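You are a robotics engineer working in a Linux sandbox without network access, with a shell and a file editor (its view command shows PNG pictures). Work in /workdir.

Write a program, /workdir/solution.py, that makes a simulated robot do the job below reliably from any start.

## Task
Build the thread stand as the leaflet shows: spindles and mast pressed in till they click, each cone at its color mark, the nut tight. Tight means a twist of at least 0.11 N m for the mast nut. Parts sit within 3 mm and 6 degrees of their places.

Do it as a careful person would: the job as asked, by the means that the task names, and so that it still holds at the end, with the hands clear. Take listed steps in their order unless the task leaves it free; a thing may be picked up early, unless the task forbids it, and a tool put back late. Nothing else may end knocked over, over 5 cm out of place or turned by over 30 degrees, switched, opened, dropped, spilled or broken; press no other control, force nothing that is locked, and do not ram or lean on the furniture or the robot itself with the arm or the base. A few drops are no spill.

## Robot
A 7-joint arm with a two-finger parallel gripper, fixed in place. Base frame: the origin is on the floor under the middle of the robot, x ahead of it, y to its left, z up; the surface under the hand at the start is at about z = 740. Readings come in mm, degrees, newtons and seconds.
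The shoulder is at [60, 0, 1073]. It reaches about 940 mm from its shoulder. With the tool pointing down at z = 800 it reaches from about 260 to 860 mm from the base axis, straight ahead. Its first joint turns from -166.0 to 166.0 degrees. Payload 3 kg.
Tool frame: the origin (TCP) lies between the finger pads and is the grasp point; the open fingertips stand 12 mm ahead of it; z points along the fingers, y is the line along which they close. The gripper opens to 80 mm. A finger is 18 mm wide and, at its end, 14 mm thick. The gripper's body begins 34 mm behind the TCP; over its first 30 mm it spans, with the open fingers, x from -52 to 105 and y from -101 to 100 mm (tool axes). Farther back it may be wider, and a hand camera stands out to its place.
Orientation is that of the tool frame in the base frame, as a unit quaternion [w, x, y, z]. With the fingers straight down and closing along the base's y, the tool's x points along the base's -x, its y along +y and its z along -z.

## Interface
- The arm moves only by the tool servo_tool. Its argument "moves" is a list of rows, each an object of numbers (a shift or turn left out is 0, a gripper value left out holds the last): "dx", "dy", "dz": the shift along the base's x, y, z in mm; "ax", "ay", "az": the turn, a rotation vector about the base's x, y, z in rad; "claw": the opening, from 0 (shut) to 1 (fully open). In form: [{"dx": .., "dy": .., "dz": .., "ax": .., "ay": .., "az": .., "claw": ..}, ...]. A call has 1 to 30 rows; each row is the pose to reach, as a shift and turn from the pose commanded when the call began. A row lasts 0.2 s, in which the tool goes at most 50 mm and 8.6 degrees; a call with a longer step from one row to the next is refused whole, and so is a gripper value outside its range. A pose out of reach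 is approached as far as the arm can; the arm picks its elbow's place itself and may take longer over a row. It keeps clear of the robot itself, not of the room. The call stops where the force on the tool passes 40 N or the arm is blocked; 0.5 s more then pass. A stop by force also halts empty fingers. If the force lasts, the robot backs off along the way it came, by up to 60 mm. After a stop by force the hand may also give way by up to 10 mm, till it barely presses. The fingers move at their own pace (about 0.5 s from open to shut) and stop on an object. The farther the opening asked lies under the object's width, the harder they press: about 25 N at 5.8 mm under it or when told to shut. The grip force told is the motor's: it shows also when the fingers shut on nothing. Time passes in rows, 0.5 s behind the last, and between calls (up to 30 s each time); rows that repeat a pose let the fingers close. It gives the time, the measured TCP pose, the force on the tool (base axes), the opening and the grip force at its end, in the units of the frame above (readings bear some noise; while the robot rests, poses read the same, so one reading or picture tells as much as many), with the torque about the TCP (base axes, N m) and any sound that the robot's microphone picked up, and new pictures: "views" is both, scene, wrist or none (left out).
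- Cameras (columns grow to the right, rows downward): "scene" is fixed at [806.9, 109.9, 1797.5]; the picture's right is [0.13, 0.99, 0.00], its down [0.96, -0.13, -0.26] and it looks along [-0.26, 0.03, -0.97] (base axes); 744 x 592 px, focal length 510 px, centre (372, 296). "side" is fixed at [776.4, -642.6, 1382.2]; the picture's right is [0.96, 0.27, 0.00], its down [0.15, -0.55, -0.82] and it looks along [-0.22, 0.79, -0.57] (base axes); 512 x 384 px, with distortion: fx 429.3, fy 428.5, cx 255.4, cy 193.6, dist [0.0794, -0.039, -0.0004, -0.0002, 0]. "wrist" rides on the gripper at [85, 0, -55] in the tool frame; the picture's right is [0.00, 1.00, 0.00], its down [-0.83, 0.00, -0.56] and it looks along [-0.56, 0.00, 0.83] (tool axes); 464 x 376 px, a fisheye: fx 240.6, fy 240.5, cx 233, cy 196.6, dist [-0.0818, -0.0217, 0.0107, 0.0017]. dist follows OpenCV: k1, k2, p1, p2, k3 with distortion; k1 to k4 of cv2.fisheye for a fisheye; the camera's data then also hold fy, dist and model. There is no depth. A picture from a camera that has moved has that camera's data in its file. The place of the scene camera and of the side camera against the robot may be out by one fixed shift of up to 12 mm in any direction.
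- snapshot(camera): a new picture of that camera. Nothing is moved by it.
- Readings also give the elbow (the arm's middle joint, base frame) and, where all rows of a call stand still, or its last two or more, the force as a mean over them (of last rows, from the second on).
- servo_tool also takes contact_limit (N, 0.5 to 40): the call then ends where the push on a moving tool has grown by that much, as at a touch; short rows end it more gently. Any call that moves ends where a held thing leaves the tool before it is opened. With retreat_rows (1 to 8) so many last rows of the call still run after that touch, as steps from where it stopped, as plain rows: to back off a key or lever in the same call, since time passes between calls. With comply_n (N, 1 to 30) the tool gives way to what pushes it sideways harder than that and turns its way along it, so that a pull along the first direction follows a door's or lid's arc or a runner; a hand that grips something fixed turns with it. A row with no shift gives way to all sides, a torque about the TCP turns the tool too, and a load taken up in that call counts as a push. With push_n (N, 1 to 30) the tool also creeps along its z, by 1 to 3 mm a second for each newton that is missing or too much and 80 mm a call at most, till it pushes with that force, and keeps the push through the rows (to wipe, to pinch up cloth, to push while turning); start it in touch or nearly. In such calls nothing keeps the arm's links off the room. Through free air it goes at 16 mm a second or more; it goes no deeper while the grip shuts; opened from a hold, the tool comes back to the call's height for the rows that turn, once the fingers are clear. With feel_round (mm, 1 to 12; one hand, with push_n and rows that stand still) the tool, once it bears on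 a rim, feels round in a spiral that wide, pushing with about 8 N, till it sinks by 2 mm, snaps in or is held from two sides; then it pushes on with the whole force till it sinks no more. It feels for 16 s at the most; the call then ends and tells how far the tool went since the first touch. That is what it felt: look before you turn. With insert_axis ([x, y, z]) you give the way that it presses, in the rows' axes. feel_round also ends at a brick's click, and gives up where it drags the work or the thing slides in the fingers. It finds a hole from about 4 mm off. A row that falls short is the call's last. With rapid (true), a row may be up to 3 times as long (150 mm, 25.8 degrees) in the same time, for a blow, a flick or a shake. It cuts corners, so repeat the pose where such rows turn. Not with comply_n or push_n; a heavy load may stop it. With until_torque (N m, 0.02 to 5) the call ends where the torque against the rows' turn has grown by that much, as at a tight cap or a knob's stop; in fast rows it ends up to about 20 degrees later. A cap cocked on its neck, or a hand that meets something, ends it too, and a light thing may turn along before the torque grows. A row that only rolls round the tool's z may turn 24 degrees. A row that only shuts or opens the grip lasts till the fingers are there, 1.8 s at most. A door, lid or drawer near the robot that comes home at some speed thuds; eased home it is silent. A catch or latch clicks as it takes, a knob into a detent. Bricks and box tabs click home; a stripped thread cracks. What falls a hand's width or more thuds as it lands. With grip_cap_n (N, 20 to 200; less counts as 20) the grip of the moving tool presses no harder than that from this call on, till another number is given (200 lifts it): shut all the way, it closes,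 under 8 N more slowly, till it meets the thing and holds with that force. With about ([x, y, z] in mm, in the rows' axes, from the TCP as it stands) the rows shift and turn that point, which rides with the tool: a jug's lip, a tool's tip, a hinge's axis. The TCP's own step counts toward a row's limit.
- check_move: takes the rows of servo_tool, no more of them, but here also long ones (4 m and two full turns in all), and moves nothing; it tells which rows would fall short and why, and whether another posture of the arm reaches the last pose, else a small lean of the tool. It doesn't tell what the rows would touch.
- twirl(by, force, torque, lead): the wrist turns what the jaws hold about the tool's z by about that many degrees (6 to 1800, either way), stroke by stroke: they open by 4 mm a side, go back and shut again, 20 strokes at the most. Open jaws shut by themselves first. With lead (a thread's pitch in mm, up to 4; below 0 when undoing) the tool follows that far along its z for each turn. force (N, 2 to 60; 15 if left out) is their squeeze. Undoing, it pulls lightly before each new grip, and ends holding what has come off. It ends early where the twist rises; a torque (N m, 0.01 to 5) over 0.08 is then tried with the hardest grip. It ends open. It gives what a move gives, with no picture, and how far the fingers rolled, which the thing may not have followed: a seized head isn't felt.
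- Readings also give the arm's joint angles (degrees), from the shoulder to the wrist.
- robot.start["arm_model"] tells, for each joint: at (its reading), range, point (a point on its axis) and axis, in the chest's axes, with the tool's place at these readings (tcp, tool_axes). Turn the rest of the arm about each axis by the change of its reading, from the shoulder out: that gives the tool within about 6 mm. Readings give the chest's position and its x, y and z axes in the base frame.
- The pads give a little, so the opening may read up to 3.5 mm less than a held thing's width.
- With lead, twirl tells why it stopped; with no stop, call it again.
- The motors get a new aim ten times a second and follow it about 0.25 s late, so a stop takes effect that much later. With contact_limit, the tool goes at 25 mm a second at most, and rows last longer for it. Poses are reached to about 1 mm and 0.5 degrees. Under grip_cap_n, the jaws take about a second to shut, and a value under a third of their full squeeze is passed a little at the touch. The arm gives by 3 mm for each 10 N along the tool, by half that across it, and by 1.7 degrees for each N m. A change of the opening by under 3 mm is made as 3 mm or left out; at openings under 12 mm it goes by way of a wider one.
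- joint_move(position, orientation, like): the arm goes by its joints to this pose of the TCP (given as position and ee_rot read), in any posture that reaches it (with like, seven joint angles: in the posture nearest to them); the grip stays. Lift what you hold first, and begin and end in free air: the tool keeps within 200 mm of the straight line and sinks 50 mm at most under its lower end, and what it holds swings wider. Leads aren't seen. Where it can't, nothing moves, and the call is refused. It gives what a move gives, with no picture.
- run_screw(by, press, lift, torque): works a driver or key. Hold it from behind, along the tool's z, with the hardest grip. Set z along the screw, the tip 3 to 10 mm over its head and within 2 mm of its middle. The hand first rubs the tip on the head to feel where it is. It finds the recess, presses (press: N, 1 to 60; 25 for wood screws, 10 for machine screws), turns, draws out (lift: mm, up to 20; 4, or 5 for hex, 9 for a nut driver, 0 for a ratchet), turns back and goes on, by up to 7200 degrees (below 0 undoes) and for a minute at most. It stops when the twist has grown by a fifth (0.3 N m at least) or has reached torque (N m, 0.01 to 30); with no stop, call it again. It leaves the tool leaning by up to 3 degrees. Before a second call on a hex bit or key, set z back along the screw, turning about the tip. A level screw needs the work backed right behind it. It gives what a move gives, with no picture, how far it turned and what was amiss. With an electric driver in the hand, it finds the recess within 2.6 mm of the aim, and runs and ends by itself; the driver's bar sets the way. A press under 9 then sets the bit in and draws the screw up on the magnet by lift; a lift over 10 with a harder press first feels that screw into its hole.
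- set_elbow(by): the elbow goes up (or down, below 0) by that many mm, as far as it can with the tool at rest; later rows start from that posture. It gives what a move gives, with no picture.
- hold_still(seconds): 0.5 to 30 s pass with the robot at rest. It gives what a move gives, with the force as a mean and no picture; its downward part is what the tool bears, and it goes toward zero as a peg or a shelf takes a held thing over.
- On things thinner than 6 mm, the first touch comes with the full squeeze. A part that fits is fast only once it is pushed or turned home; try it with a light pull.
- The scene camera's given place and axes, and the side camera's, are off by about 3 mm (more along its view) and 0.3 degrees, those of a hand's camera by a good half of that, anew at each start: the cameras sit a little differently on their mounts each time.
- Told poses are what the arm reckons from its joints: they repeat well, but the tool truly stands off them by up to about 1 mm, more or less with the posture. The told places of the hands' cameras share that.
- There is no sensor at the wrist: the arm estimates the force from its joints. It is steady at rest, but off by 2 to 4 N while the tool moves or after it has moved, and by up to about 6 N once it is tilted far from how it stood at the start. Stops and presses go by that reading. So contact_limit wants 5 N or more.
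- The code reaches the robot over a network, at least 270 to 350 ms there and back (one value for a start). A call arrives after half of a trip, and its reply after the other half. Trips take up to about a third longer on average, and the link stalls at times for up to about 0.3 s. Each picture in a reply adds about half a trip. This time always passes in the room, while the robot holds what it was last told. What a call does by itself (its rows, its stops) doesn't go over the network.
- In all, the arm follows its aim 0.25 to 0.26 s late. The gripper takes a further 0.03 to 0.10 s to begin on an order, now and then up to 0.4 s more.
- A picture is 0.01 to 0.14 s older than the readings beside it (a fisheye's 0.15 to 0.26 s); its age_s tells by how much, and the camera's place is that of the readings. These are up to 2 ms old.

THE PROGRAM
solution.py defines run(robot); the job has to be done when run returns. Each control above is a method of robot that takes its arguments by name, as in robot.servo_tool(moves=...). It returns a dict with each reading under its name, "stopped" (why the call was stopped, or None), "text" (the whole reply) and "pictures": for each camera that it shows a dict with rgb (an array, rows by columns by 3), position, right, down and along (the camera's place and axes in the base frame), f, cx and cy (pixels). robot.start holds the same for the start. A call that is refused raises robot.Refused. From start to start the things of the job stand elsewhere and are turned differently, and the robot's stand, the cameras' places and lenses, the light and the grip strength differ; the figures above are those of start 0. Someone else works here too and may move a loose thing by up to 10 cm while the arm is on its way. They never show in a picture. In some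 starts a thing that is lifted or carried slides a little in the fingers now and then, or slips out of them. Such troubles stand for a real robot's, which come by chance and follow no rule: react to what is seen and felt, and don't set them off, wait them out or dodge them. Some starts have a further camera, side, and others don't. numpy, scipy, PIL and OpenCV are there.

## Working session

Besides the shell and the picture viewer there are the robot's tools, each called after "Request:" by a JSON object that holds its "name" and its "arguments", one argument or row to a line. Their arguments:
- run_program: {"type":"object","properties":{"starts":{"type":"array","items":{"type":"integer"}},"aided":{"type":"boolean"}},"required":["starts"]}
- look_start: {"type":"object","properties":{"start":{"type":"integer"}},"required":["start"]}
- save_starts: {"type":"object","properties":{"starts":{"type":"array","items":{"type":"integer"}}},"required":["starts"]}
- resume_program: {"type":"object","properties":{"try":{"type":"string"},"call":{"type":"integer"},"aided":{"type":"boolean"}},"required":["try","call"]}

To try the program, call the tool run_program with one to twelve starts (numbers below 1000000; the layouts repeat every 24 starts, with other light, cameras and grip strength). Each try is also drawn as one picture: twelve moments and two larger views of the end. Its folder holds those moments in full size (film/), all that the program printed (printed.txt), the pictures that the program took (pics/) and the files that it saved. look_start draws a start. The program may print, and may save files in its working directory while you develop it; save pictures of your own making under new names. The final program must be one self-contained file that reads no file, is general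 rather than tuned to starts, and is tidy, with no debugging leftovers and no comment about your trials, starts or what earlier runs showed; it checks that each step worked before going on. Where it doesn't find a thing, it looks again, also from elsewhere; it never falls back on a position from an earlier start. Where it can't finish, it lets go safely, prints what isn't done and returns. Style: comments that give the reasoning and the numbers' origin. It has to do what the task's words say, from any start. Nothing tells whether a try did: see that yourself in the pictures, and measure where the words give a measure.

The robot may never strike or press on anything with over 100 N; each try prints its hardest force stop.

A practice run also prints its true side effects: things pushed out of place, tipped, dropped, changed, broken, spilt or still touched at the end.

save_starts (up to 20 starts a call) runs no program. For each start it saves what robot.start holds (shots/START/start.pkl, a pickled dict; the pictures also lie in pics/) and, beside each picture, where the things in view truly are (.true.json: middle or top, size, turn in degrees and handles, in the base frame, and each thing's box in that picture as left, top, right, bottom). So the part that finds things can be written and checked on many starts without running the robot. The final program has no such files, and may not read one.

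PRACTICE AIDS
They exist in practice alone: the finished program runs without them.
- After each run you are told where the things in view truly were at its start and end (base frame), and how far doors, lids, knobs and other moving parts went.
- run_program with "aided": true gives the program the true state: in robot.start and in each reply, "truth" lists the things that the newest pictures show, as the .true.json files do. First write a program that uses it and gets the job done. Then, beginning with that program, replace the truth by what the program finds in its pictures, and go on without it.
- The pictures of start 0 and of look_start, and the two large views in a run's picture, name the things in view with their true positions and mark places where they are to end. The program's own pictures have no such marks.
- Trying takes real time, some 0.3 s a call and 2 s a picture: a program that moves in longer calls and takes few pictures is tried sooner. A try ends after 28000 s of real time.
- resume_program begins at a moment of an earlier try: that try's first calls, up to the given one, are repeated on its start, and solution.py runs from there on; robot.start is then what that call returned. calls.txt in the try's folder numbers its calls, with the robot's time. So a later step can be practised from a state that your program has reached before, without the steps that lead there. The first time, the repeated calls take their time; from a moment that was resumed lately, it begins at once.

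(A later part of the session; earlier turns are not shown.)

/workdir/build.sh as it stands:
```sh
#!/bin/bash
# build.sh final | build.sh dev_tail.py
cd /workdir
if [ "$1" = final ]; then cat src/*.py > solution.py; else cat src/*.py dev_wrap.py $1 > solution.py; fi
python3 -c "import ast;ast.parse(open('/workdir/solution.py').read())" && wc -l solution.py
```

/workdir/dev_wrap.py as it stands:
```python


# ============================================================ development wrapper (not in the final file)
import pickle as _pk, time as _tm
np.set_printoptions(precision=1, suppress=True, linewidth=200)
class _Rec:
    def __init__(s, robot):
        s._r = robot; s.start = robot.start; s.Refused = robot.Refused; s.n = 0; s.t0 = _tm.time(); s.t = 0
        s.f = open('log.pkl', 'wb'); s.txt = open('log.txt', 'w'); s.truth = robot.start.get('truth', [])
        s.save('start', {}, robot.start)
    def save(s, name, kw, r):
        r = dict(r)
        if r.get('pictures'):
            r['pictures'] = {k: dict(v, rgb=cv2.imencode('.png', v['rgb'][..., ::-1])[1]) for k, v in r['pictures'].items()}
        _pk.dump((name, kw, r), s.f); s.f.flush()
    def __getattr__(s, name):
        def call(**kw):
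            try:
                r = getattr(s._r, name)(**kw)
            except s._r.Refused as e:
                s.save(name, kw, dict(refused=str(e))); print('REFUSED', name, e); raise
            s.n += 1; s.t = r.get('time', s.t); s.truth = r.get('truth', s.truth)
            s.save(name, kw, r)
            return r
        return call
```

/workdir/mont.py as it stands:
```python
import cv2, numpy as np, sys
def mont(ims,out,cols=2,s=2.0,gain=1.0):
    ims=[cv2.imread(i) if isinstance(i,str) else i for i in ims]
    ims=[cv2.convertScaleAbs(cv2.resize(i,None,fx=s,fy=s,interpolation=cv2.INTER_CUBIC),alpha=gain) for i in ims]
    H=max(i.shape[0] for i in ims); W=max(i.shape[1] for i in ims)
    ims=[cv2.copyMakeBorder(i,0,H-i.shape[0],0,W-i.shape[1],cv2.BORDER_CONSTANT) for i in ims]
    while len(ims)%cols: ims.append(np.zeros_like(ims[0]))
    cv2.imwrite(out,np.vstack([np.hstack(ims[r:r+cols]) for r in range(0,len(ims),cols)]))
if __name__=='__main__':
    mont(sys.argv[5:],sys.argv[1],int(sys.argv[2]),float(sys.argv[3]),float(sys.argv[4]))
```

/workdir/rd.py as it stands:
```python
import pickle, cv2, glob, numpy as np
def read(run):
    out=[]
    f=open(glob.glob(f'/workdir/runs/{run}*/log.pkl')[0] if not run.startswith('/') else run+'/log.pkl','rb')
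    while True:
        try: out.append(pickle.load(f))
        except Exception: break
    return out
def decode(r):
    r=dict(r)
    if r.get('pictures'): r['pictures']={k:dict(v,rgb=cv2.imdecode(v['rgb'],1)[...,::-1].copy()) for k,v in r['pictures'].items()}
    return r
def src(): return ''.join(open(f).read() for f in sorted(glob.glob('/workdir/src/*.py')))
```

Request:
{"name": "run_program", "arguments": {
  "starts": [48,49,50,53,54,57,58,59,63,64,69,70],
  "aided": true
}}

```text
start 48: the program ran to its end; ended at 119 s after 83 calls; force stops 0; side effects: none; picture: runs/009_start48/film.png
truly, at the start (base frame, mm): foam pad middle [370.0, 483.0, 753.0], turned -49.0 degrees; cone holder middle [379.0, 215.0, 768.0], turned 179.0 degrees; yellow thread cone middle [806.0, -137.0, 802.0], turned -66.0 degrees; foam pad middle [467.0, 351.0, 753.0], turned 126.0 degrees; cone holder middle [283.0, 195.0, 754.0], turned -44.0 degrees; green thread cone middle [800.0, 72.0, 802.0], turned -45.0 degrees; foam pad middle [272.0, 445.0, 753.0], turned -148.0 degrees; cone holder middle [439.0, 132.0, 768.0], turned 9.0 degrees; red thread cone middle [726.0, -2.0, 802.0], turned -45.0 degrees; foam pad middle [339.0, 378.0, 753.0], turned -155.0 degrees; cone holder middle [613.0, 12.0, 768.0], turned -10.0 degrees; blue thread cone middle [923.0, 51.0, 802.0], turned 125.0 degrees; thread guide bar middle [673.0, 277.0, 765.0], turned -45.0 degrees; spindle middle [394.0, 542.0, 794.0], turned -45.0 degrees; spindle middle [422.0, 514.0, 794.0], turned -45.0 degrees; spindle middle [450.0, 486.0, 794.0], turned -45.0 degrees
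truly, at the end (base frame, mm): foam pad middle [370.0, 483.0, 753.0], turned -49.0 degrees; cone holder middle [379.0, 215.0, 768.0], turned 179.0 degrees; yellow thread cone middle [806.0, -137.0, 802.0], turned -66.0 degrees; foam pad middle [467.0, 351.0, 753.0], turned 126.0 degrees; cone holder middle [283.0, 195.0, 754.0], turned -44.0 degrees; green thread cone middle [800.0, 72.0, 802.0], turned -45.0 degrees; foam pad middle [272.0, 445.0, 753.0], turned -148.0 degrees; cone holder middle [439.0, 132.0, 768.0], turned 9.0 degrees; red thread cone middle [726.0, -2.0, 802.0], turned -45.0 degrees; foam pad middle [339.0, 378.0, 753.0], turned -155.0 degrees; cone holder middle [613.0, 12.0, 768.0], turned -10.0 degrees; blue thread cone middle [923.0, 51.0, 802.0], turned 125.0 degrees; thread guide bar middle [673.0, 277.0, 765.0], turned -45.0 degrees; spindle middle [394.0, 542.0, 794.0], turned -45.0 degrees; spindle middle [422.0, 514.0, 794.0], turned -45.0 degrees; spindle middle [450.0, 486.0, 794.0], turned -45.0 degrees
kit [672.9 276.8  -2.4] -44.96 [-1.83, -0.4, -1.45, -0.09, 0.02, -0.04] 27.5 [33.0, 15.3, -16.3, 125.8, 6.4, 39.5, 97.3]
survey done 56.4
end 118.1 145

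start 49: the program ran to its end; ended at 132 s after 93 calls; force stops 0; side effects: none; picture: runs/009_start49/film.png
truly, at the start (base frame, mm): foam pad middle [34.0, 619.0, 751.0], turned 0.0 degrees; cone holder middle [407.0, 235.0, 754.0], turned -159.0 degrees; yellow thread cone middle [771.0, 344.0, 802.0], turned -24.0 degrees; foam pad middle [128.0, 507.0, 753.0], turned 100.0 degrees; cone holder middle [619.0, 269.0, 763.0], turned -27.0 degrees; green thread cone middle [615.0, 517.0, 802.0], turned 0.0 degrees; foam pad middle [35.0, 339.0, 753.0], turned 109.0 degrees; cone holder middle [312.0, 306.0, 768.0], turned 77.0 degrees; red thread cone middle [615.0, 412.0, 802.0], turned 0.0 degrees; foam pad middle [156.0, 387.0, 753.0], turned 39.0 degrees; cone holder middle [547.0, 318.0, 768.0], turned 34.0 degrees; blue thread cone middle [775.0, 545.0, 802.0], turned -118.0 degrees; thread guide bar middle [380.0, 572.0, 765.0], turned 0.0 degrees; spindle middle [-5.0, 562.0, 794.0], turned 0.0 degrees; spindle middle [35.0, 562.0, 794.0], turned 0.0 degrees; spindle middle [75.0, 562.0, 794.0], turned 0.0 degrees
truly, at the end (base frame, mm): foam pad middle [34.0, 619.0, 751.0], turned 0.0 degrees; cone holder middle [407.0, 235.0, 754.0], turned -159.0 degrees; yellow thread cone middle [771.0, 344.0, 802.0], turned -24.0 degrees; foam pad middle [128.0, 507.0, 753.0], turned 100.0 degrees; cone holder middle [619.0, 269.0, 763.0], turned -27.0 degrees; green thread cone middle [615.0, 517.0, 802.0], turned 0.0 degrees; foam pad middle [35.0, 339.0, 753.0], turned 109.0 degrees; cone holder middle [312.0, 306.0, 768.0], turned 77.0 degrees; red thread cone middle [615.0, 412.0, 802.0], turned 0.0 degrees; foam pad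 middle [156.0, 387.0, 753.0], turned 39.0 degrees; cone holder middle [547.0, 318.0, 768.0], turned 34.0 degrees; blue thread cone middle [775.0, 545.0, 802.0], turned -118.0 degrees; thread guide bar middle [380.0, 572.0, 765.0], turned 0.0 degrees; spindle middle [-5.0, 562.0, 794.0], turned 0.0 degrees; spindle middle [35.0, 562.0, 794.0], turned 0.0 degrees; spindle middle [75.0, 562.0, 794.0], turned 0.0 degrees
kit [380.2 571.7  -1.5] -0.08 [-0.49, -0.66, -1.22, -0.11, 0.01, 0.07] 28.8 [59.6, 14.5, -8.3, 126.1, 3.7, 39.6, 88.7]
survey done 58.0
end 131.1 163

start 50: the program ran to its end; ended at 118 s after 87 calls; force stops 0; side effects: none; picture: runs/009_start50/film.png
truly, at the start (base frame, mm): foam pad middle [291.0, 610.0, 753.0], turned -45.0 degrees; cone holder middle [328.0, 341.0, 768.0], turned -68.0 degrees; yellow thread cone middle [745.0, 62.0, 802.0], turned 164.0 degrees; foam pad middle [379.0, 516.0, 753.0], turned 96.0 degrees; cone holder middle [212.0, 479.0, 768.0], turned -73.0 degrees; green thread cone middle [730.0, 214.0, 802.0], turned -45.0 degrees; foam pad middle [138.0, 536.0, 753.0], turned 101.0 degrees; cone holder middle [332.0, 220.0, 754.0], turned 139.0 degrees; red thread cone middle [655.0, 139.0, 802.0], turned -45.0 degrees; foam pad middle [278.0, 411.0, 753.0], turned -104.0 degrees; cone holder middle [585.0, 115.0, 768.0], turned 10.0 degrees; blue thread cone middle [858.0, 129.0, 802.0], turned 15.0 degrees; thread guide bar middle [602.0, 419.0, 765.0], turned -45.0 degrees; spindle middle [323.0, 684.0, 794.0], turned -45.0 degrees; spindle middle [351.0, 655.0, 794.0], turned -45.0 degrees; spindle middle [380.0, 627.0, 794.0], turned -45.0 degrees
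truly, at the end (base frame, mm): foam pad middle [291.0, 610.0, 753.0], turned -45.0 degrees; cone holder middle [328.0, 341.0, 768.0], turned -68.0 degrees; yellow thread cone middle [745.0, 62.0, 802.0], turned 164.0 degrees; foam pad middle [379.0, 516.0, 753.0], turned 96.0 degrees; cone holder middle [265.0, 490.0, 768.0], turned -70.0 degrees; green thread cone middle [730.0, 214.0, 802.0], turned -45.0 degrees; foam pad middle [138.0, 536.0, 753.0], turned 101.0 degrees; cone holder middle [332.0, 220.0, 754.0], turned 139.0 degrees; red thread cone middle [655.0, 139.0, 802.0], turned -45.0 degrees; foam pad middle [278.0, 411.0, 753.0], turned -104.0 degrees; cone holder middle [585.0, 115.0, 768.0], turned 10.0 degrees; blue thread cone middle [858.0, 129.0, 802.0], turned 15.0 degrees; thread guide bar middle [602.0, 419.0, 765.0], turned -45.0 degrees; spindle middle [323.0, 684.0, 794.0], turned -45.0 degrees; spindle middle [351.0, 655.0, 794.0], turned -45.0 degrees; spindle middle [380.0, 627.0, 794.0], turned -45.0 degrees
kit [602.  417.9  -0.2] -45.12 [-0.7, 1.08, 0.59, -0.11, -0.01, 0.13] 27.4 [39.6, 15.8, -6.8, 124.0, 2.9, 40.1, 90.9]
survey done 56.8
end 117.5 150

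start 53: the program ran to its end; ended at 176 s after 107 calls; force stops 0; side effects: none; picture: runs/009_start53/film.png
truly, at the start (base frame, mm): foam pad middle [351.0, 426.0, 753.0], turned 173.0 degrees; cone holder middle [435.0, -27.0, 754.0], turned 145.0 degrees; yellow thread cone middle [823.0, -204.0, 802.0], turned -175.0 degrees; foam pad middle [509.0, 436.0, 751.0], turned -120.0 degrees; cone holder middle [310.0, 140.0, 759.0], turned -33.0 degrees; green thread cone middle [800.0, 1.0, 802.0], turned -45.0 degrees; foam pad middle [295.0, 309.0, 753.0], turned 5.0 degrees; cone holder middle [265.0, 189.0, 759.0], turned 91.0 degrees; red thread cone middle [726.0, -73.0, 802.0], turned -45.0 degrees; foam pad middle [371.0, 189.0, 753.0], turned 97.0 degrees; cone holder middle [578.0, -37.0, 768.0], turned -45.0 degrees; blue thread cone middle [928.0, -68.0, 802.0], turned -177.0 degrees; thread guide bar middle [673.0, 206.0, 765.0], turned -45.0 degrees; spindle middle [394.0, 472.0, 794.0], turned -45.0 degrees; spindle middle [422.0, 443.0, 794.0], turned -45.0 degrees; spindle middle [450.0, 415.0, 794.0], turned -45.0 degrees
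truly, at the end (base frame, mm): foam pad middle [351.0, 426.0, 753.0], turned 173.0 degrees; cone holder middle [435.0, -27.0, 754.0], turned 145.0 degrees; yellow thread cone middle [823.0, -204.0, 802.0], turned -175.0 degrees; foam pad middle [509.0, 436.0, 751.0], turned -120.0 degrees; cone holder middle [310.0, 140.0, 759.0], turned -33.0 degrees; green thread cone middle [800.0, 1.0, 802.0], turned -45.0 degrees; foam pad middle [295.0, 309.0, 753.0], turned 5.0 degrees; cone holder middle [265.0, 189.0, 759.0], turned 91.0 degrees; red thread cone middle [726.0, -73.0, 802.0], turned -45.0 degrees; foam pad middle [371.0, 189.0, 753.0], turned 97.0 degrees; cone holder middle [578.0, -37.0, 768.0], turned -45.0 degrees; blue thread cone middle [928.0, -68.0, 802.0], turned -177.0 degrees; thread guide bar middle [673.0, 206.0, 765.0], turned -45.0 degrees; spindle middle [394.0, 472.0, 794.0], turned -45.0 degrees; spindle middle [422.0, 443.0, 794.0], turned -45.0 degrees; spindle middle [450.0, 415.0, 794.0], turned -45.0 degrees
kit [673.6 206.3   3.7] -45.11 [-2.41, 0.54, 2.91, -0.21, 0.06, -0.22] 46.7 [36.6, 13.5, -27.0, 128.6, 9.3, 39.8, 88.3]
survey done 77.1
end 175.6 208

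start 54: the program ran to its end; ended at 131 s after 92 calls; force stops 0; side effects: none; picture: runs/009_start54/film.png
truly, at the start (base frame, mm): foam pad middle [22.0, 529.0, 753.0], turned 124.0 degrees; cone holder middle [94.0, 470.0, 763.0], turned 125.0 degrees; yellow thread cone middle [674.0, 542.0, 802.0], turned 28.0 degrees; foam pad middle [-14.0, 628.0, 753.0], turned -129.0 degrees; cone holder middle [160.0, 436.0, 754.0], turned 14.0 degrees; green thread cone middle [515.0, 717.0, 802.0], turned 0.0 degrees; foam pad middle [-131.0, 651.0, 753.0], turned -75.0 degrees; cone holder middle [383.0, 499.0, 768.0], turned -72.0 degrees; red thread cone middle [515.0, 612.0, 802.0], turned 0.0 degrees; foam pad middle [67.0, 618.0, 753.0], turned 95.0 degrees; cone holder middle [451.0, 551.0, 768.0], turned 12.0 degrees; blue thread cone middle [647.0, 654.0, 802.0], turned 165.0 degrees; thread guide bar middle [280.0, 772.0, 765.0], turned 0.0 degrees; spindle middle [-105.0, 762.0, 794.0], turned 0.0 degrees; spindle middle [-65.0, 762.0, 794.0], turned 0.0 degrees; spindle middle [-25.0, 762.0, 794.0], turned 0.0 degrees
truly, at the end (base frame, mm): foam pad middle [22.0, 529.0, 753.0], turned 124.0 degrees; cone holder middle [94.0, 470.0, 763.0], turned 125.0 degrees; yellow thread cone middle [674.0, 542.0, 802.0], turned 28.0 degrees; foam pad middle [-14.0, 628.0, 753.0], turned -129.0 degrees; cone holder middle [160.0, 436.0, 754.0], turned 14.0 degrees; green thread cone middle [515.0, 717.0, 802.0], turned 0.0 degrees; foam pad middle [-131.0, 651.0, 753.0], turned -75.0 degrees; cone holder middle [383.0, 499.0, 768.0], turned -72.0 degrees; red thread cone middle [515.0, 612.0, 802.0], turned 0.0 degrees;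 foam pad middle [67.0, 618.0, 753.0], turned 95.0 degrees; cone holder middle [451.0, 551.0, 768.0], turned 12.0 degrees; blue thread cone middle [647.0, 654.0, 802.0], turned 165.0 degrees; thread guide bar middle [280.0, 772.0, 765.0], turned 0.0 degrees; spindle middle [-105.0, 762.0, 794.0], turned 0.0 degrees; spindle middle [-65.0, 762.0, 794.0], turned 0.0 degrees; spindle middle [-25.0, 762.0, 794.0], turned 0.0 degrees
kit [281.4 771.6   0.1] -0.1 [-0.7, 0.6, 0.34, 0.02, 0.06, 0.19] 29.0 [80.5, 33.7, -13.8, 96.0, 9.5, 51.4, 103.2]
survey done 58.4
end 130.2 158

start 57: the program ran to its end; ended at 124 s after 92 calls; force stops 0; side effects: none; picture: runs/009_start57/film.png
truly, at the start (base frame, mm): foam pad middle [332.0, 470.0, 753.0], turned 129.0 degrees; cone holder middle [319.0, 211.0, 768.0], turned 87.0 degrees; yellow thread cone middle [754.0, -169.0, 802.0], turned 81.0 degrees; foam pad middle [386.0, 269.0, 753.0], turned 125.0 degrees; cone holder middle [613.0, -156.0, 764.0], turned 39.0 degrees; green thread cone middle [765.0, 37.0, 802.0], turned -45.0 degrees; foam pad middle [353.0, 118.0, 753.0], turned -39.0 degrees; cone holder middle [417.0, 31.0, 759.0], turned -88.0 degrees; red thread cone middle [691.0, -38.0, 802.0], turned -45.0 degrees; foam pad middle [359.0, 346.0, 753.0], turned -150.0 degrees; cone holder middle [557.0, -11.0, 768.0], turned -70.0 degrees; blue thread cone middle [851.0, -75.0, 802.0], turned 141.0 degrees; thread guide bar middle [638.0, 242.0, 765.0], turned -45.0 degrees; spindle middle [359.0, 507.0, 794.0], turned -45.0 degrees; spindle middle [387.0, 479.0, 794.0], turned -45.0 degrees; spindle middle [415.0, 450.0, 794.0], turned -45.0 degrees
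truly, at the end (base frame, mm): foam pad middle [332.0, 470.0, 753.0], turned 129.0 degrees; cone holder middle [319.0, 211.0, 768.0], turned 87.0 degrees; yellow thread cone middle [754.0, -169.0, 802.0], turned 81.0 degrees; foam pad middle [386.0, 269.0, 753.0], turned 125.0 degrees; cone holder middle [613.0, -156.0, 764.0], turned 39.0 degrees; green thread cone middle [765.0, 37.0, 802.0], turned -45.0 degrees; foam pad middle [353.0, 118.0, 753.0], turned -39.0 degrees; cone holder middle [417.0, 31.0, 759.0], turned -88.0 degrees; red thread cone middle [691.0, -38.0, 802.0], turned -45.0 degrees; foam pad middle [359.0, 346.0, 753.0], turned -150.0 degrees; cone holder middle [557.0, -11.0, 768.0], turned -70.0 degrees; blue thread cone middle [851.0, -75.0, 802.0], turned 141.0 degrees; thread guide bar middle [638.0, 242.0, 765.0], turned -45.0 degrees; spindle middle [359.0, 507.0, 794.0], turned -45.0 degrees; spindle middle [387.0, 479.0, 794.0], turned -45.0 degrees; spindle middle [415.0, 450.0, 794.0], turned -45.0 degrees
kit [637.8 241.   -1.6] -45.06 [0.33, 0.03, -0.75, -0.31, 0.12, -0.01] 28.1 [62.9, 12.9, -48.2, 134.5, 15.9, 37.6, 87.8]
survey done 57.5
end 123.1 152

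start 58: the program ran to its end; ended at 139 s after 86 calls; force stops 0; side effects: none; picture: runs/009_start58/film.png
truly, at the start (base frame, mm): foam pad middle [56.0, 517.0, 753.0], turned -91.0 degrees; cone holder middle [201.0, 268.0, 759.0], turned -111.0 degrees; yellow thread cone middle [743.0, 393.0, 802.0], turned -131.0 degrees; foam pad middle [117.0, 444.0, 753.0], turned -15.0 degrees; cone holder middle [105.0, 269.0, 763.0], turned 108.0 degrees; green thread cone middle [615.0, 517.0, 802.0], turned 0.0 degrees; foam pad middle [19.0, 317.0, 753.0], turned -146.0 degrees; cone holder middle [654.0, 311.0, 768.0], turned -40.0 degrees; red thread cone middle [615.0, 412.0, 802.0], turned 0.0 degrees; foam pad middle [132.0, 346.0, 753.0], turned -111.0 degrees; cone holder middle [442.0, 349.0, 768.0], turned -72.0 degrees; blue thread cone middle [760.0, 523.0, 802.0], turned 96.0 degrees; thread guide bar middle [380.0, 572.0, 765.0], turned 0.0 degrees; spindle middle [-5.0, 562.0, 794.0], turned 0.0 degrees; spindle middle [35.0, 562.0, 794.0], turned 0.0 degrees; spindle middle [75.0, 562.0, 794.0], turned 0.0 degrees
truly, at the end (base frame, mm): foam pad middle [56.0, 517.0, 753.0], turned -91.0 degrees; cone holder middle [201.0, 268.0, 759.0], turned -111.0 degrees; yellow thread cone middle [743.0, 393.0, 802.0], turned -131.0 degrees; foam pad middle [117.0, 444.0, 753.0], turned -15.0 degrees; cone holder middle [105.0, 269.0, 763.0], turned 108.0 degrees; green thread cone middle [615.0, 517.0, 802.0], turned 0.0 degrees; foam pad middle [19.0, 317.0, 753.0], turned -146.0 degrees; cone holder middle [654.0, 311.0, 768.0], turned -40.0 degrees; red thread cone middle [615.0, 412.0, 802.0], turned 0.0 degrees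; foam pad middle [132.0, 346.0, 753.0], turned -111.0 degrees; cone holder middle [442.0, 349.0, 768.0], turned -72.0 degrees; blue thread cone middle [760.0, 523.0, 802.0], turned 96.0 degrees; thread guide bar middle [380.0, 572.0, 765.0], turned 0.0 degrees; spindle middle [-5.0, 562.0, 794.0], turned 0.0 degrees; spindle middle [35.0, 562.0, 794.0], turned 0.0 degrees; spindle middle [75.0, 562.0, 794.0], turned 0.0 degrees
kit [380.3 571.8  -0.6] -0.04 [1.19, -0.43, -0.62, 0.13, -0.07, 0.12] 30.2 [63.5, 14.4, -12.1, 126.3, 4.6, 39.5, 88.2]
survey done 61.9
end 138.3 162

start 59: the program ran to its end; ended at 141 s after 98 calls; force stops 0; side effects: none; picture: runs/009_start59/film.png
truly, at the start (base frame, mm): foam pad middle [7.0, 530.0, 753.0], turned -99.0 degrees; cone holder middle [51.0, 321.0, 763.0], turned -150.0 degrees; yellow thread cone middle [756.0, 397.0, 802.0], turned 4.0 degrees; foam pad middle [162.0, 540.0, 753.0], turned -49.0 degrees; cone holder middle [258.0, 318.0, 763.0], turned 32.0 degrees; green thread cone middle [615.0, 567.0, 802.0], turned 0.0 degrees; foam pad middle [48.0, 669.0, 751.0], turned -21.0 degrees; cone holder middle [548.0, 317.0, 763.0], turned 98.0 degrees; red thread cone middle [615.0, 462.0, 802.0], turned 0.0 degrees; foam pad middle [147.0, 400.0, 753.0], turned -100.0 degrees; cone holder middle [446.0, 401.0, 768.0], turned -160.0 degrees; blue thread cone middle [733.0, 546.0, 802.0], turned 39.0 degrees; thread guide bar middle [380.0, 622.0, 765.0], turned 0.0 degrees; spindle middle [-5.0, 612.0, 794.0], turned 0.0 degrees; spindle middle [35.0, 612.0, 794.0], turned 0.0 degrees; spindle middle [75.0, 612.0, 794.0], turned 0.0 degrees
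truly, at the end (base frame, mm): foam pad middle [7.0, 530.0, 753.0], turned -99.0 degrees; cone holder middle [51.0, 321.0, 763.0], turned -150.0 degrees; yellow thread cone middle [756.0, 397.0, 802.0], turned 4.0 degrees; foam pad middle [162.0, 540.0, 753.0], turned -49.0 degrees; cone holder middle [258.0, 318.0, 763.0], turned 32.0 degrees; green thread cone middle [615.0, 567.0, 802.0], turned 0.0 degrees; foam pad middle [48.0, 669.0, 751.0], turned -21.0 degrees; cone holder middle [548.0, 317.0, 763.0], turned 98.0 degrees; red thread cone middle [615.0, 462.0, 802.0], turned 0.0 degrees; foam pad middle [147.0, 400.0, 753.0], turned -100.0 degrees; cone holder middle [538.0, 385.0, 768.0], turned -159.0 degrees; blue thread cone middle [733.0, 546.0, 802.0], turned 39.0 degrees; thread guide bar middle [380.0, 622.0, 765.0], turned 0.0 degrees; spindle middle [-5.0, 612.0, 794.0], turned 0.0 degrees; spindle middle [35.0, 612.0, 794.0], turned 0.0 degrees; spindle middle [75.0, 612.0, 794.0], turned 0.0 degrees
kit [380.1 621.9   0.3] -0.07 [-1.48, 1.32, 1.0, -0.03, 0.06, 0.23] 29.6 [70.4, 20.6, -16.5, 117.4, 8.7, 43.0, 88.5]
survey done 59.6
end 140.6 173

start 63: the program ran to its end; ended at 117 s after 81 calls; force stops 0; side effects: none; picture: runs/009_start63/film.png
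truly, at the start (base frame, mm): foam pad middle [435.0, 66.0, 753.0], turned 1.0 degrees; cone holder middle [310.0, 96.0, 768.0], turned 142.0 degrees; yellow thread cone middle [364.0, -666.0, 802.0], turned 167.0 degrees; foam pad middle [351.0, -246.0, 753.0], turned 93.0 degrees; cone holder middle [268.0, -346.0, 763.0], turned 5.0 degrees; green thread cone middle [517.0, -515.0, 802.0], turned -90.0 degrees; foam pad middle [329.0, -96.0, 753.0], turned 15.0 degrees; cone holder middle [323.0, -14.0, 768.0], turned -48.0 degrees; red thread cone middle [412.0, -515.0, 802.0], turned -90.0 degrees; foam pad middle [471.0, -17.0, 753.0], turned -53.0 degrees; cone holder middle [332.0, -385.0, 768.0], turned -90.0 degrees; blue thread cone middle [493.0, -632.0, 802.0], turned 162.0 degrees; thread guide bar middle [572.0, -280.0, 765.0], turned -90.0 degrees; spindle middle [562.0, 105.0, 794.0], turned -90.0 degrees; spindle middle [562.0, 65.0, 794.0], turned -90.0 degrees; spindle middle [562.0, 25.0, 794.0], turned -90.0 degrees
truly, at the end (base frame, mm): foam pad middle [435.0, 66.0, 753.0], turned 1.0 degrees; cone holder middle [310.0, 96.0, 768.0], turned 142.0 degrees; yellow thread cone middle [364.0, -666.0, 802.0], turned 167.0 degrees; foam pad middle [351.0, -246.0, 753.0], turned 93.0 degrees; cone holder middle [268.0, -346.0, 763.0], turned 5.0 degrees; green thread cone middle [517.0, -515.0, 802.0], turned -90.0 degrees; foam pad middle [329.0, -96.0, 753.0], turned 15.0 degrees; cone holder middle [323.0, -14.0, 768.0], turned -48.0 degrees; red thread cone middle [412.0, -515.0, 802.0], turned -90.0 degrees; foam pad middle [471.0, -17.0, 753.0], turned -53.0 degrees; cone holder middle [332.0, -385.0, 768.0], turned -90.0 degrees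; blue thread cone middle [493.0, -632.0, 802.0], turned 162.0 degrees; thread guide bar middle [572.0, -280.0, 765.0], turned -90.0 degrees; spindle middle [562.0, 105.0, 794.0], turned -90.0 degrees; spindle middle [562.0, 65.0, 794.0], turned -90.0 degrees; spindle middle [562.0, 25.0, 794.0], turned -90.0 degrees
kit [ 571.9 -279.5    1.7] -89.99 [0.37, 2.02, 2.54, -0.18, -0.04, 0.1] 27.8 [2.8, 3.1, -41.5, 142.8, 3.6, 34.8, 108.3]
survey done 57.8
end 116.0 147

start 64: the program ran to its end; ended at 122 s after 86 calls; force stops 0; side effects: none; picture: runs/009_start64/film.png
truly, at the start (base frame, mm): foam pad middle [310.0, 467.0, 753.0], turned 81.0 degrees; cone holder middle [513.0, 95.0, 768.0], turned -65.0 degrees; yellow thread cone middle [787.0, -131.0, 802.0], turned 31.0 degrees; foam pad middle [508.0, 525.0, 749.0], turned -145.0 degrees; cone holder middle [332.0, 267.0, 768.0], turned 92.0 degrees; green thread cone middle [800.0, 72.0, 802.0], turned -45.0 degrees; foam pad middle [264.0, 305.0, 753.0], turned 81.0 degrees; cone holder middle [401.0, 124.0, 763.0], turned 24.0 degrees; red thread cone middle [726.0, -2.0, 802.0], turned -45.0 degrees; foam pad middle [454.0, 328.0, 753.0], turned -139.0 degrees; cone holder middle [590.0, 3.0, 768.0], turned -105.0 degrees; blue thread cone middle [928.0, 20.0, 802.0], turned -12.0 degrees; thread guide bar middle [673.0, 277.0, 765.0], turned -45.0 degrees; spindle middle [394.0, 542.0, 794.0], turned -45.0 degrees; spindle middle [422.0, 514.0, 794.0], turned -45.0 degrees; spindle middle [450.0, 486.0, 794.0], turned -45.0 degrees
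truly, at the end (base frame, mm): foam pad middle [310.0, 467.0, 753.0], turned 81.0 degrees; cone holder middle [523.0, 157.0, 768.0], turned -71.0 degrees; yellow thread cone middle [787.0, -131.0, 802.0], turned 31.0 degrees; foam pad middle [508.0, 525.0, 749.0], turned -145.0 degrees; cone holder middle [332.0, 267.0, 768.0], turned 92.0 degrees; green thread cone middle [800.0, 72.0, 802.0], turned -45.0 degrees; foam pad middle [264.0, 305.0, 753.0], turned 81.0 degrees; cone holder middle [401.0, 124.0, 763.0], turned 24.0 degrees; red thread cone middle [726.0, -2.0, 802.0], turned -45.0 degrees; foam pad middle [454.0, 328.0, 753.0], turned -139.0 degrees; cone holder middle [590.0, 3.0, 768.0], turned -105.0 degrees; blue thread cone middle [928.0, 20.0, 802.0], turned -12.0 degrees; thread guide bar middle [673.0, 277.0, 765.0], turned -45.0 degrees; spindle middle [394.0, 542.0, 794.0], turned -45.0 degrees; spindle middle [422.0, 514.0, 794.0], turned -45.0 degrees; spindle middle [450.0, 486.0, 794.0], turned -45.0 degrees
kit [673.7 277.7  -1.3] -44.97 [0.95, -0.46, -1.01, 0.08, 0.12, -0.05] 27.1 [55.7, 19.2, -39.2, 124.7, 18.1, 41.9, 89.4]
survey done 55.7
end 121.9 153

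start 69: the program ran to its end; ended at 130 s after 86 calls; force stops 0; side effects: none; picture: runs/009_start69/film.png
truly, at the start (base frame, mm): foam pad middle [27.0, 429.0, 751.0], turned 124.0 degrees; cone holder middle [-73.0, 605.0, 768.0], turned 37.0 degrees; yellow thread cone middle [683.0, 538.0, 802.0], turned 43.0 degrees; foam pad middle [128.0, 569.0, 753.0], turned 175.0 degrees; cone holder middle [256.0, 479.0, 768.0], turned 29.0 degrees; green thread cone middle [565.0, 667.0, 802.0], turned 0.0 degrees; foam pad middle [156.0, 428.0, 751.0], turned 175.0 degrees; cone holder middle [359.0, 449.0, 768.0], turned 83.0 degrees; red thread cone middle [565.0, 562.0, 802.0], turned 0.0 degrees; foam pad middle [120.0, 645.0, 753.0], turned 34.0 degrees; cone holder middle [486.0, 499.0, 768.0], turned -83.0 degrees; blue thread cone middle [700.0, 642.0, 802.0], turned -13.0 degrees; thread guide bar middle [330.0, 722.0, 765.0], turned 0.0 degrees; spindle middle [-55.0, 712.0, 794.0], turned 0.0 degrees; spindle middle [-15.0, 712.0, 794.0], turned 0.0 degrees; spindle middle [25.0, 712.0, 794.0], turned 0.0 degrees
truly, at the end (base frame, mm): foam pad middle [27.0, 429.0, 751.0], turned 124.0 degrees; cone holder middle [-73.0, 605.0, 768.0], turned 37.0 degrees; yellow thread cone middle [683.0, 538.0, 802.0], turned 43.0 degrees; foam pad middle [128.0, 569.0, 753.0], turned 175.0 degrees; cone holder middle [256.0, 479.0, 768.0], turned 29.0 degrees; green thread cone middle [565.0, 667.0, 802.0], turned 0.0 degrees; foam pad middle [156.0, 428.0, 751.0], turned 175.0 degrees; cone holder middle [359.0, 449.0, 768.0], turned 83.0 degrees; red thread cone middle [565.0, 562.0, 802.0], turned 0.0 degrees; foam pad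 middle [120.0, 645.0, 753.0], turned 34.0 degrees; cone holder middle [486.0, 499.0, 768.0], turned -83.0 degrees; blue thread cone middle [700.0, 642.0, 802.0], turned -13.0 degrees; thread guide bar middle [330.0, 722.0, 765.0], turned 0.0 degrees; spindle middle [-55.0, 712.0, 794.0], turned 0.0 degrees; spindle middle [-15.0, 712.0, 794.0], turned 0.0 degrees; spindle middle [25.0, 712.0, 794.0], turned 0.0 degrees
kit [330.3 721.9  -3.4] -0.04 [-0.02, -1.13, -3.07, -0.24, -0.14, 0.12] 30.3 [71.6, 29.3, -9.4, 103.1, 6.1, 48.0, 99.3]
survey done 61.2
end 129.3 154

start 70: the program ran to its end; ended at 124 s after 86 calls; force stops 0; side effects: none; picture: runs/009_start70/film.png
truly, at the start (base frame, mm): foam pad middle [471.0, 556.0, 750.0], turned -1.0 degrees; cone holder middle [214.0, 397.0, 768.0], turned 158.0 degrees; yellow thread cone middle [794.0, -159.0, 802.0], turned -32.0 degrees; foam pad middle [416.0, 429.0, 753.0], turned 172.0 degrees; cone holder middle [391.0, 210.0, 768.0], turned 6.0 degrees; green thread cone middle [800.0, 72.0, 802.0], turned -45.0 degrees; foam pad middle [266.0, 339.0, 753.0], turned 118.0 degrees; cone holder middle [273.0, 208.0, 754.0], turned 136.0 degrees; red thread cone middle [726.0, -2.0, 802.0], turned -45.0 degrees; foam pad middle [405.0, 325.0, 753.0], turned -140.0 degrees; cone holder middle [569.0, 69.0, 768.0], turned -164.0 degrees; blue thread cone middle [896.0, -39.0, 802.0], turned -131.0 degrees; thread guide bar middle [673.0, 277.0, 765.0], turned -45.0 degrees; spindle middle [394.0, 542.0, 794.0], turned -45.0 degrees; spindle middle [422.0, 514.0, 794.0], turned -45.0 degrees; spindle middle [450.0, 486.0, 794.0], turned -45.0 degrees
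truly, at the end (base frame, mm): foam pad middle [471.0, 556.0, 750.0], turned -1.0 degrees; cone holder middle [214.0, 397.0, 768.0], turned 158.0 degrees; yellow thread cone middle [794.0, -159.0, 802.0], turned -32.0 degrees; foam pad middle [416.0, 429.0, 753.0], turned 172.0 degrees; cone holder middle [391.0, 210.0, 768.0], turned 6.0 degrees; green thread cone middle [800.0, 72.0, 802.0], turned -45.0 degrees; foam pad middle [266.0, 339.0, 753.0], turned 118.0 degrees; cone holder middle [273.0, 208.0, 754.0], turned 136.0 degrees; red thread cone middle [726.0, -2.0, 802.0], turned -45.0 degrees; foam pad middle [405.0, 325.0, 753.0], turned -140.0 degrees; cone holder middle [569.0, 69.0, 768.0], turned -164.0 degrees; blue thread cone middle [896.0, -39.0, 802.0], turned -131.0 degrees; thread guide bar middle [673.0, 277.0, 765.0], turned -45.0 degrees; spindle middle [394.0, 542.0, 794.0], turned -45.0 degrees; spindle middle [422.0, 514.0, 794.0], turned -45.0 degrees; spindle middle [450.0, 486.0, 794.0], turned -45.0 degrees
kit [673.2 277.2   1.9] -44.86 [0.11, 0.66, 1.39, -0.09, 0.25, -0.09] 27.4 [54.8, 18.5, -38.5, 124.8, 17.3, 42.0, 89.6]
survey done 56.8
end 123.1 149
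```

```bash
cd /workdir
python3 - <<'EOF'
from rd import *
for s in (57,63,53):
    L=read(f'009_start{s}')
    print(s,[(n[:5],round(r['joint angles'][2])) for n,k,r in L if 'joint angles' in r])
    print([r['text'][-200:] for n,k,r in L if n=='set_elbow'][:1])
for s in (48,49,50,53,54,57,58,59,63,64,69,70):
    L=read(f'009_start{s}')
    print(s,[r['text'][18:90] for n,k,r in L if n=='check_move' and 'short' in r['text']],[r['stopped'] for n,k,r in L if r.get('stopped')],[1 for n,k,r in L if 'out of reach' in r.get('text','')])
EOF
cat > t.py <<'EOF'
from rd import *
exec(src())
from mont import mont
L=read('009_start53'); ims=[decode(r)['pictures']['wrist']['rgb'][...,::-1] for n,k,r in L if n=='snapshot' and 'wrist' in r['pictures']][:4]
for s in (48,49,50,54,57,58,59,63,64,69,70,53):
    L=read(f'009_start{s}'); 
    i=[i for i,(n,k,r) in enumerate(L) if n=='tag' and k['name']=='survey'][3]
    ims.append(decode(L[i-1][2])['pictures']['wrist']['rgb'][...,::-1])
mont(ims,'v/a.png',4,1.0)
EOF
python3 t.py
```

```text
57 [('start', 0), ('servo', -17), ('set_e', -17), ('servo', -16), ('servo', -23), ('servo', -21), ('servo', -36), ('servo', -48), ('servo', -41), ('servo', -30), ('servo', -42), ('servo', -54), ('servo', -34), ('servo', -16), ('servo', -17), ('servo', -17), ('servo', -25), ('servo', -24), ('servo', -29), ('servo', -20), ('servo', -11), ('servo', -12), ('servo', -20), ('servo', -28), ('servo', -30), ('servo', -29), ('servo', -34), ('servo', -39), ('servo', -35), ('servo', -37), ('servo', -37), ('servo', -39)]
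[' 2.0, 47.7, -28.3]\nelbow: [159.0, 39.8, 1381.0]\nout of reach, approached as far as the arm can: row 1\nchest position: [0.1, 0.1, 1073.0]\nchest axes: [[1.0, 0.0, 0.0], [0.0, 1.0, 0.0], [0.0, 0.0, 1.0]]']
63 [('start', 1), ('servo', -19), ('set_e', -19), ('servo', -21), ('servo', -24), ('servo', -22), ('servo', -34), ('servo', -42), ('servo', -53), ('servo', -38), ('servo', -46), ('servo', -65), ('servo', -36), ('servo', -15), ('servo', -19), ('servo', -17), ('servo', -23), ('servo', -27), ('servo', -32), ('servo', -23), ('servo', -9), ('servo', -43), ('servo', -17), ('servo', -17), ('servo', -47), ('servo', -51), ('servo', -41), ('servo', -44)]
['.3, 46.2, -33.3]\nelbow: [125.0, -45.0, 1389.9]\nout of reach, approached as far as the arm can: row 1\nchest position: [-0.1, 0.0, 1073.0]\nchest axes: [[1.0, 0.0, 0.0], [0.0, 1.0, 0.0], [0.0, 0.0, 1.0]]']
53 [('start', 3), ('servo', -11), ('servo', -8), ('servo', -7), ('servo', 24), ('servo', 1), ('set_e', 1), ('servo', 6), ('servo', -6), ('servo', -4), ('servo', -16), ('servo', -27), ('servo', -16), ('servo', -18), ('servo', -20), ('servo', -20), ('servo', -8), ('servo', 10), ('servo', 10), ('servo', 10), ('servo', 2), ('servo', 5), ('servo', -4), ('servo', 2), ('servo', 12), ('servo', 11), ('servo', 13), ('servo', 6), ('servo', 10), ('servo', -15), ('servo', 10), ('servo', -16), ('servo', 2), ('servo', -22), ('servo', -14), ('servo', -18), ('servo', -4), ('servo', -27)]
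['0.4, 49.0, -30.1]\nelbow: [186.2, 32.1, 1373.0]\nout of reach, approached as far as the arm can: row 1\nchest position: [-0.0, 0.1, 1072.9]\nchest axes: [[1.0, 0.0, 0.0], [0.0, 1.0, 0.0], [0.0, 0.0, 1.0]]']
48 ['row 16 (row 16: the arm is stretched; short by 6.0 mm and 277.0 degrees;', 'row 16 (row 16: joint 7 at its end (1 is at the shoulder); short by 1.0 ', 'row 16 (row 16: the arm is stretched; short by 3.0 mm and 273.0 degrees;'] [] [1]
49 ['row 16 (row 16: the arm is stretched; short by 3.0 mm and 294.0 degrees;'] [] [1]
50 ['row 12, 13, 14, 15 (row 12: joint 2, 7 at its end (1 is at the shoulder)'] [] [1]
53 [] [] [1]
54 [] [] [1]
57 [] [] [1]
58 [] [] [1]
59 [] [] [1]
63 ['row 13, 14, 15, 16 (row 13: joint 4, 7 at its end (1 is at the shoulder)'] [] [1]
64 [] [] [1]
69 [] [] [1]
70 [] [] [1]
```

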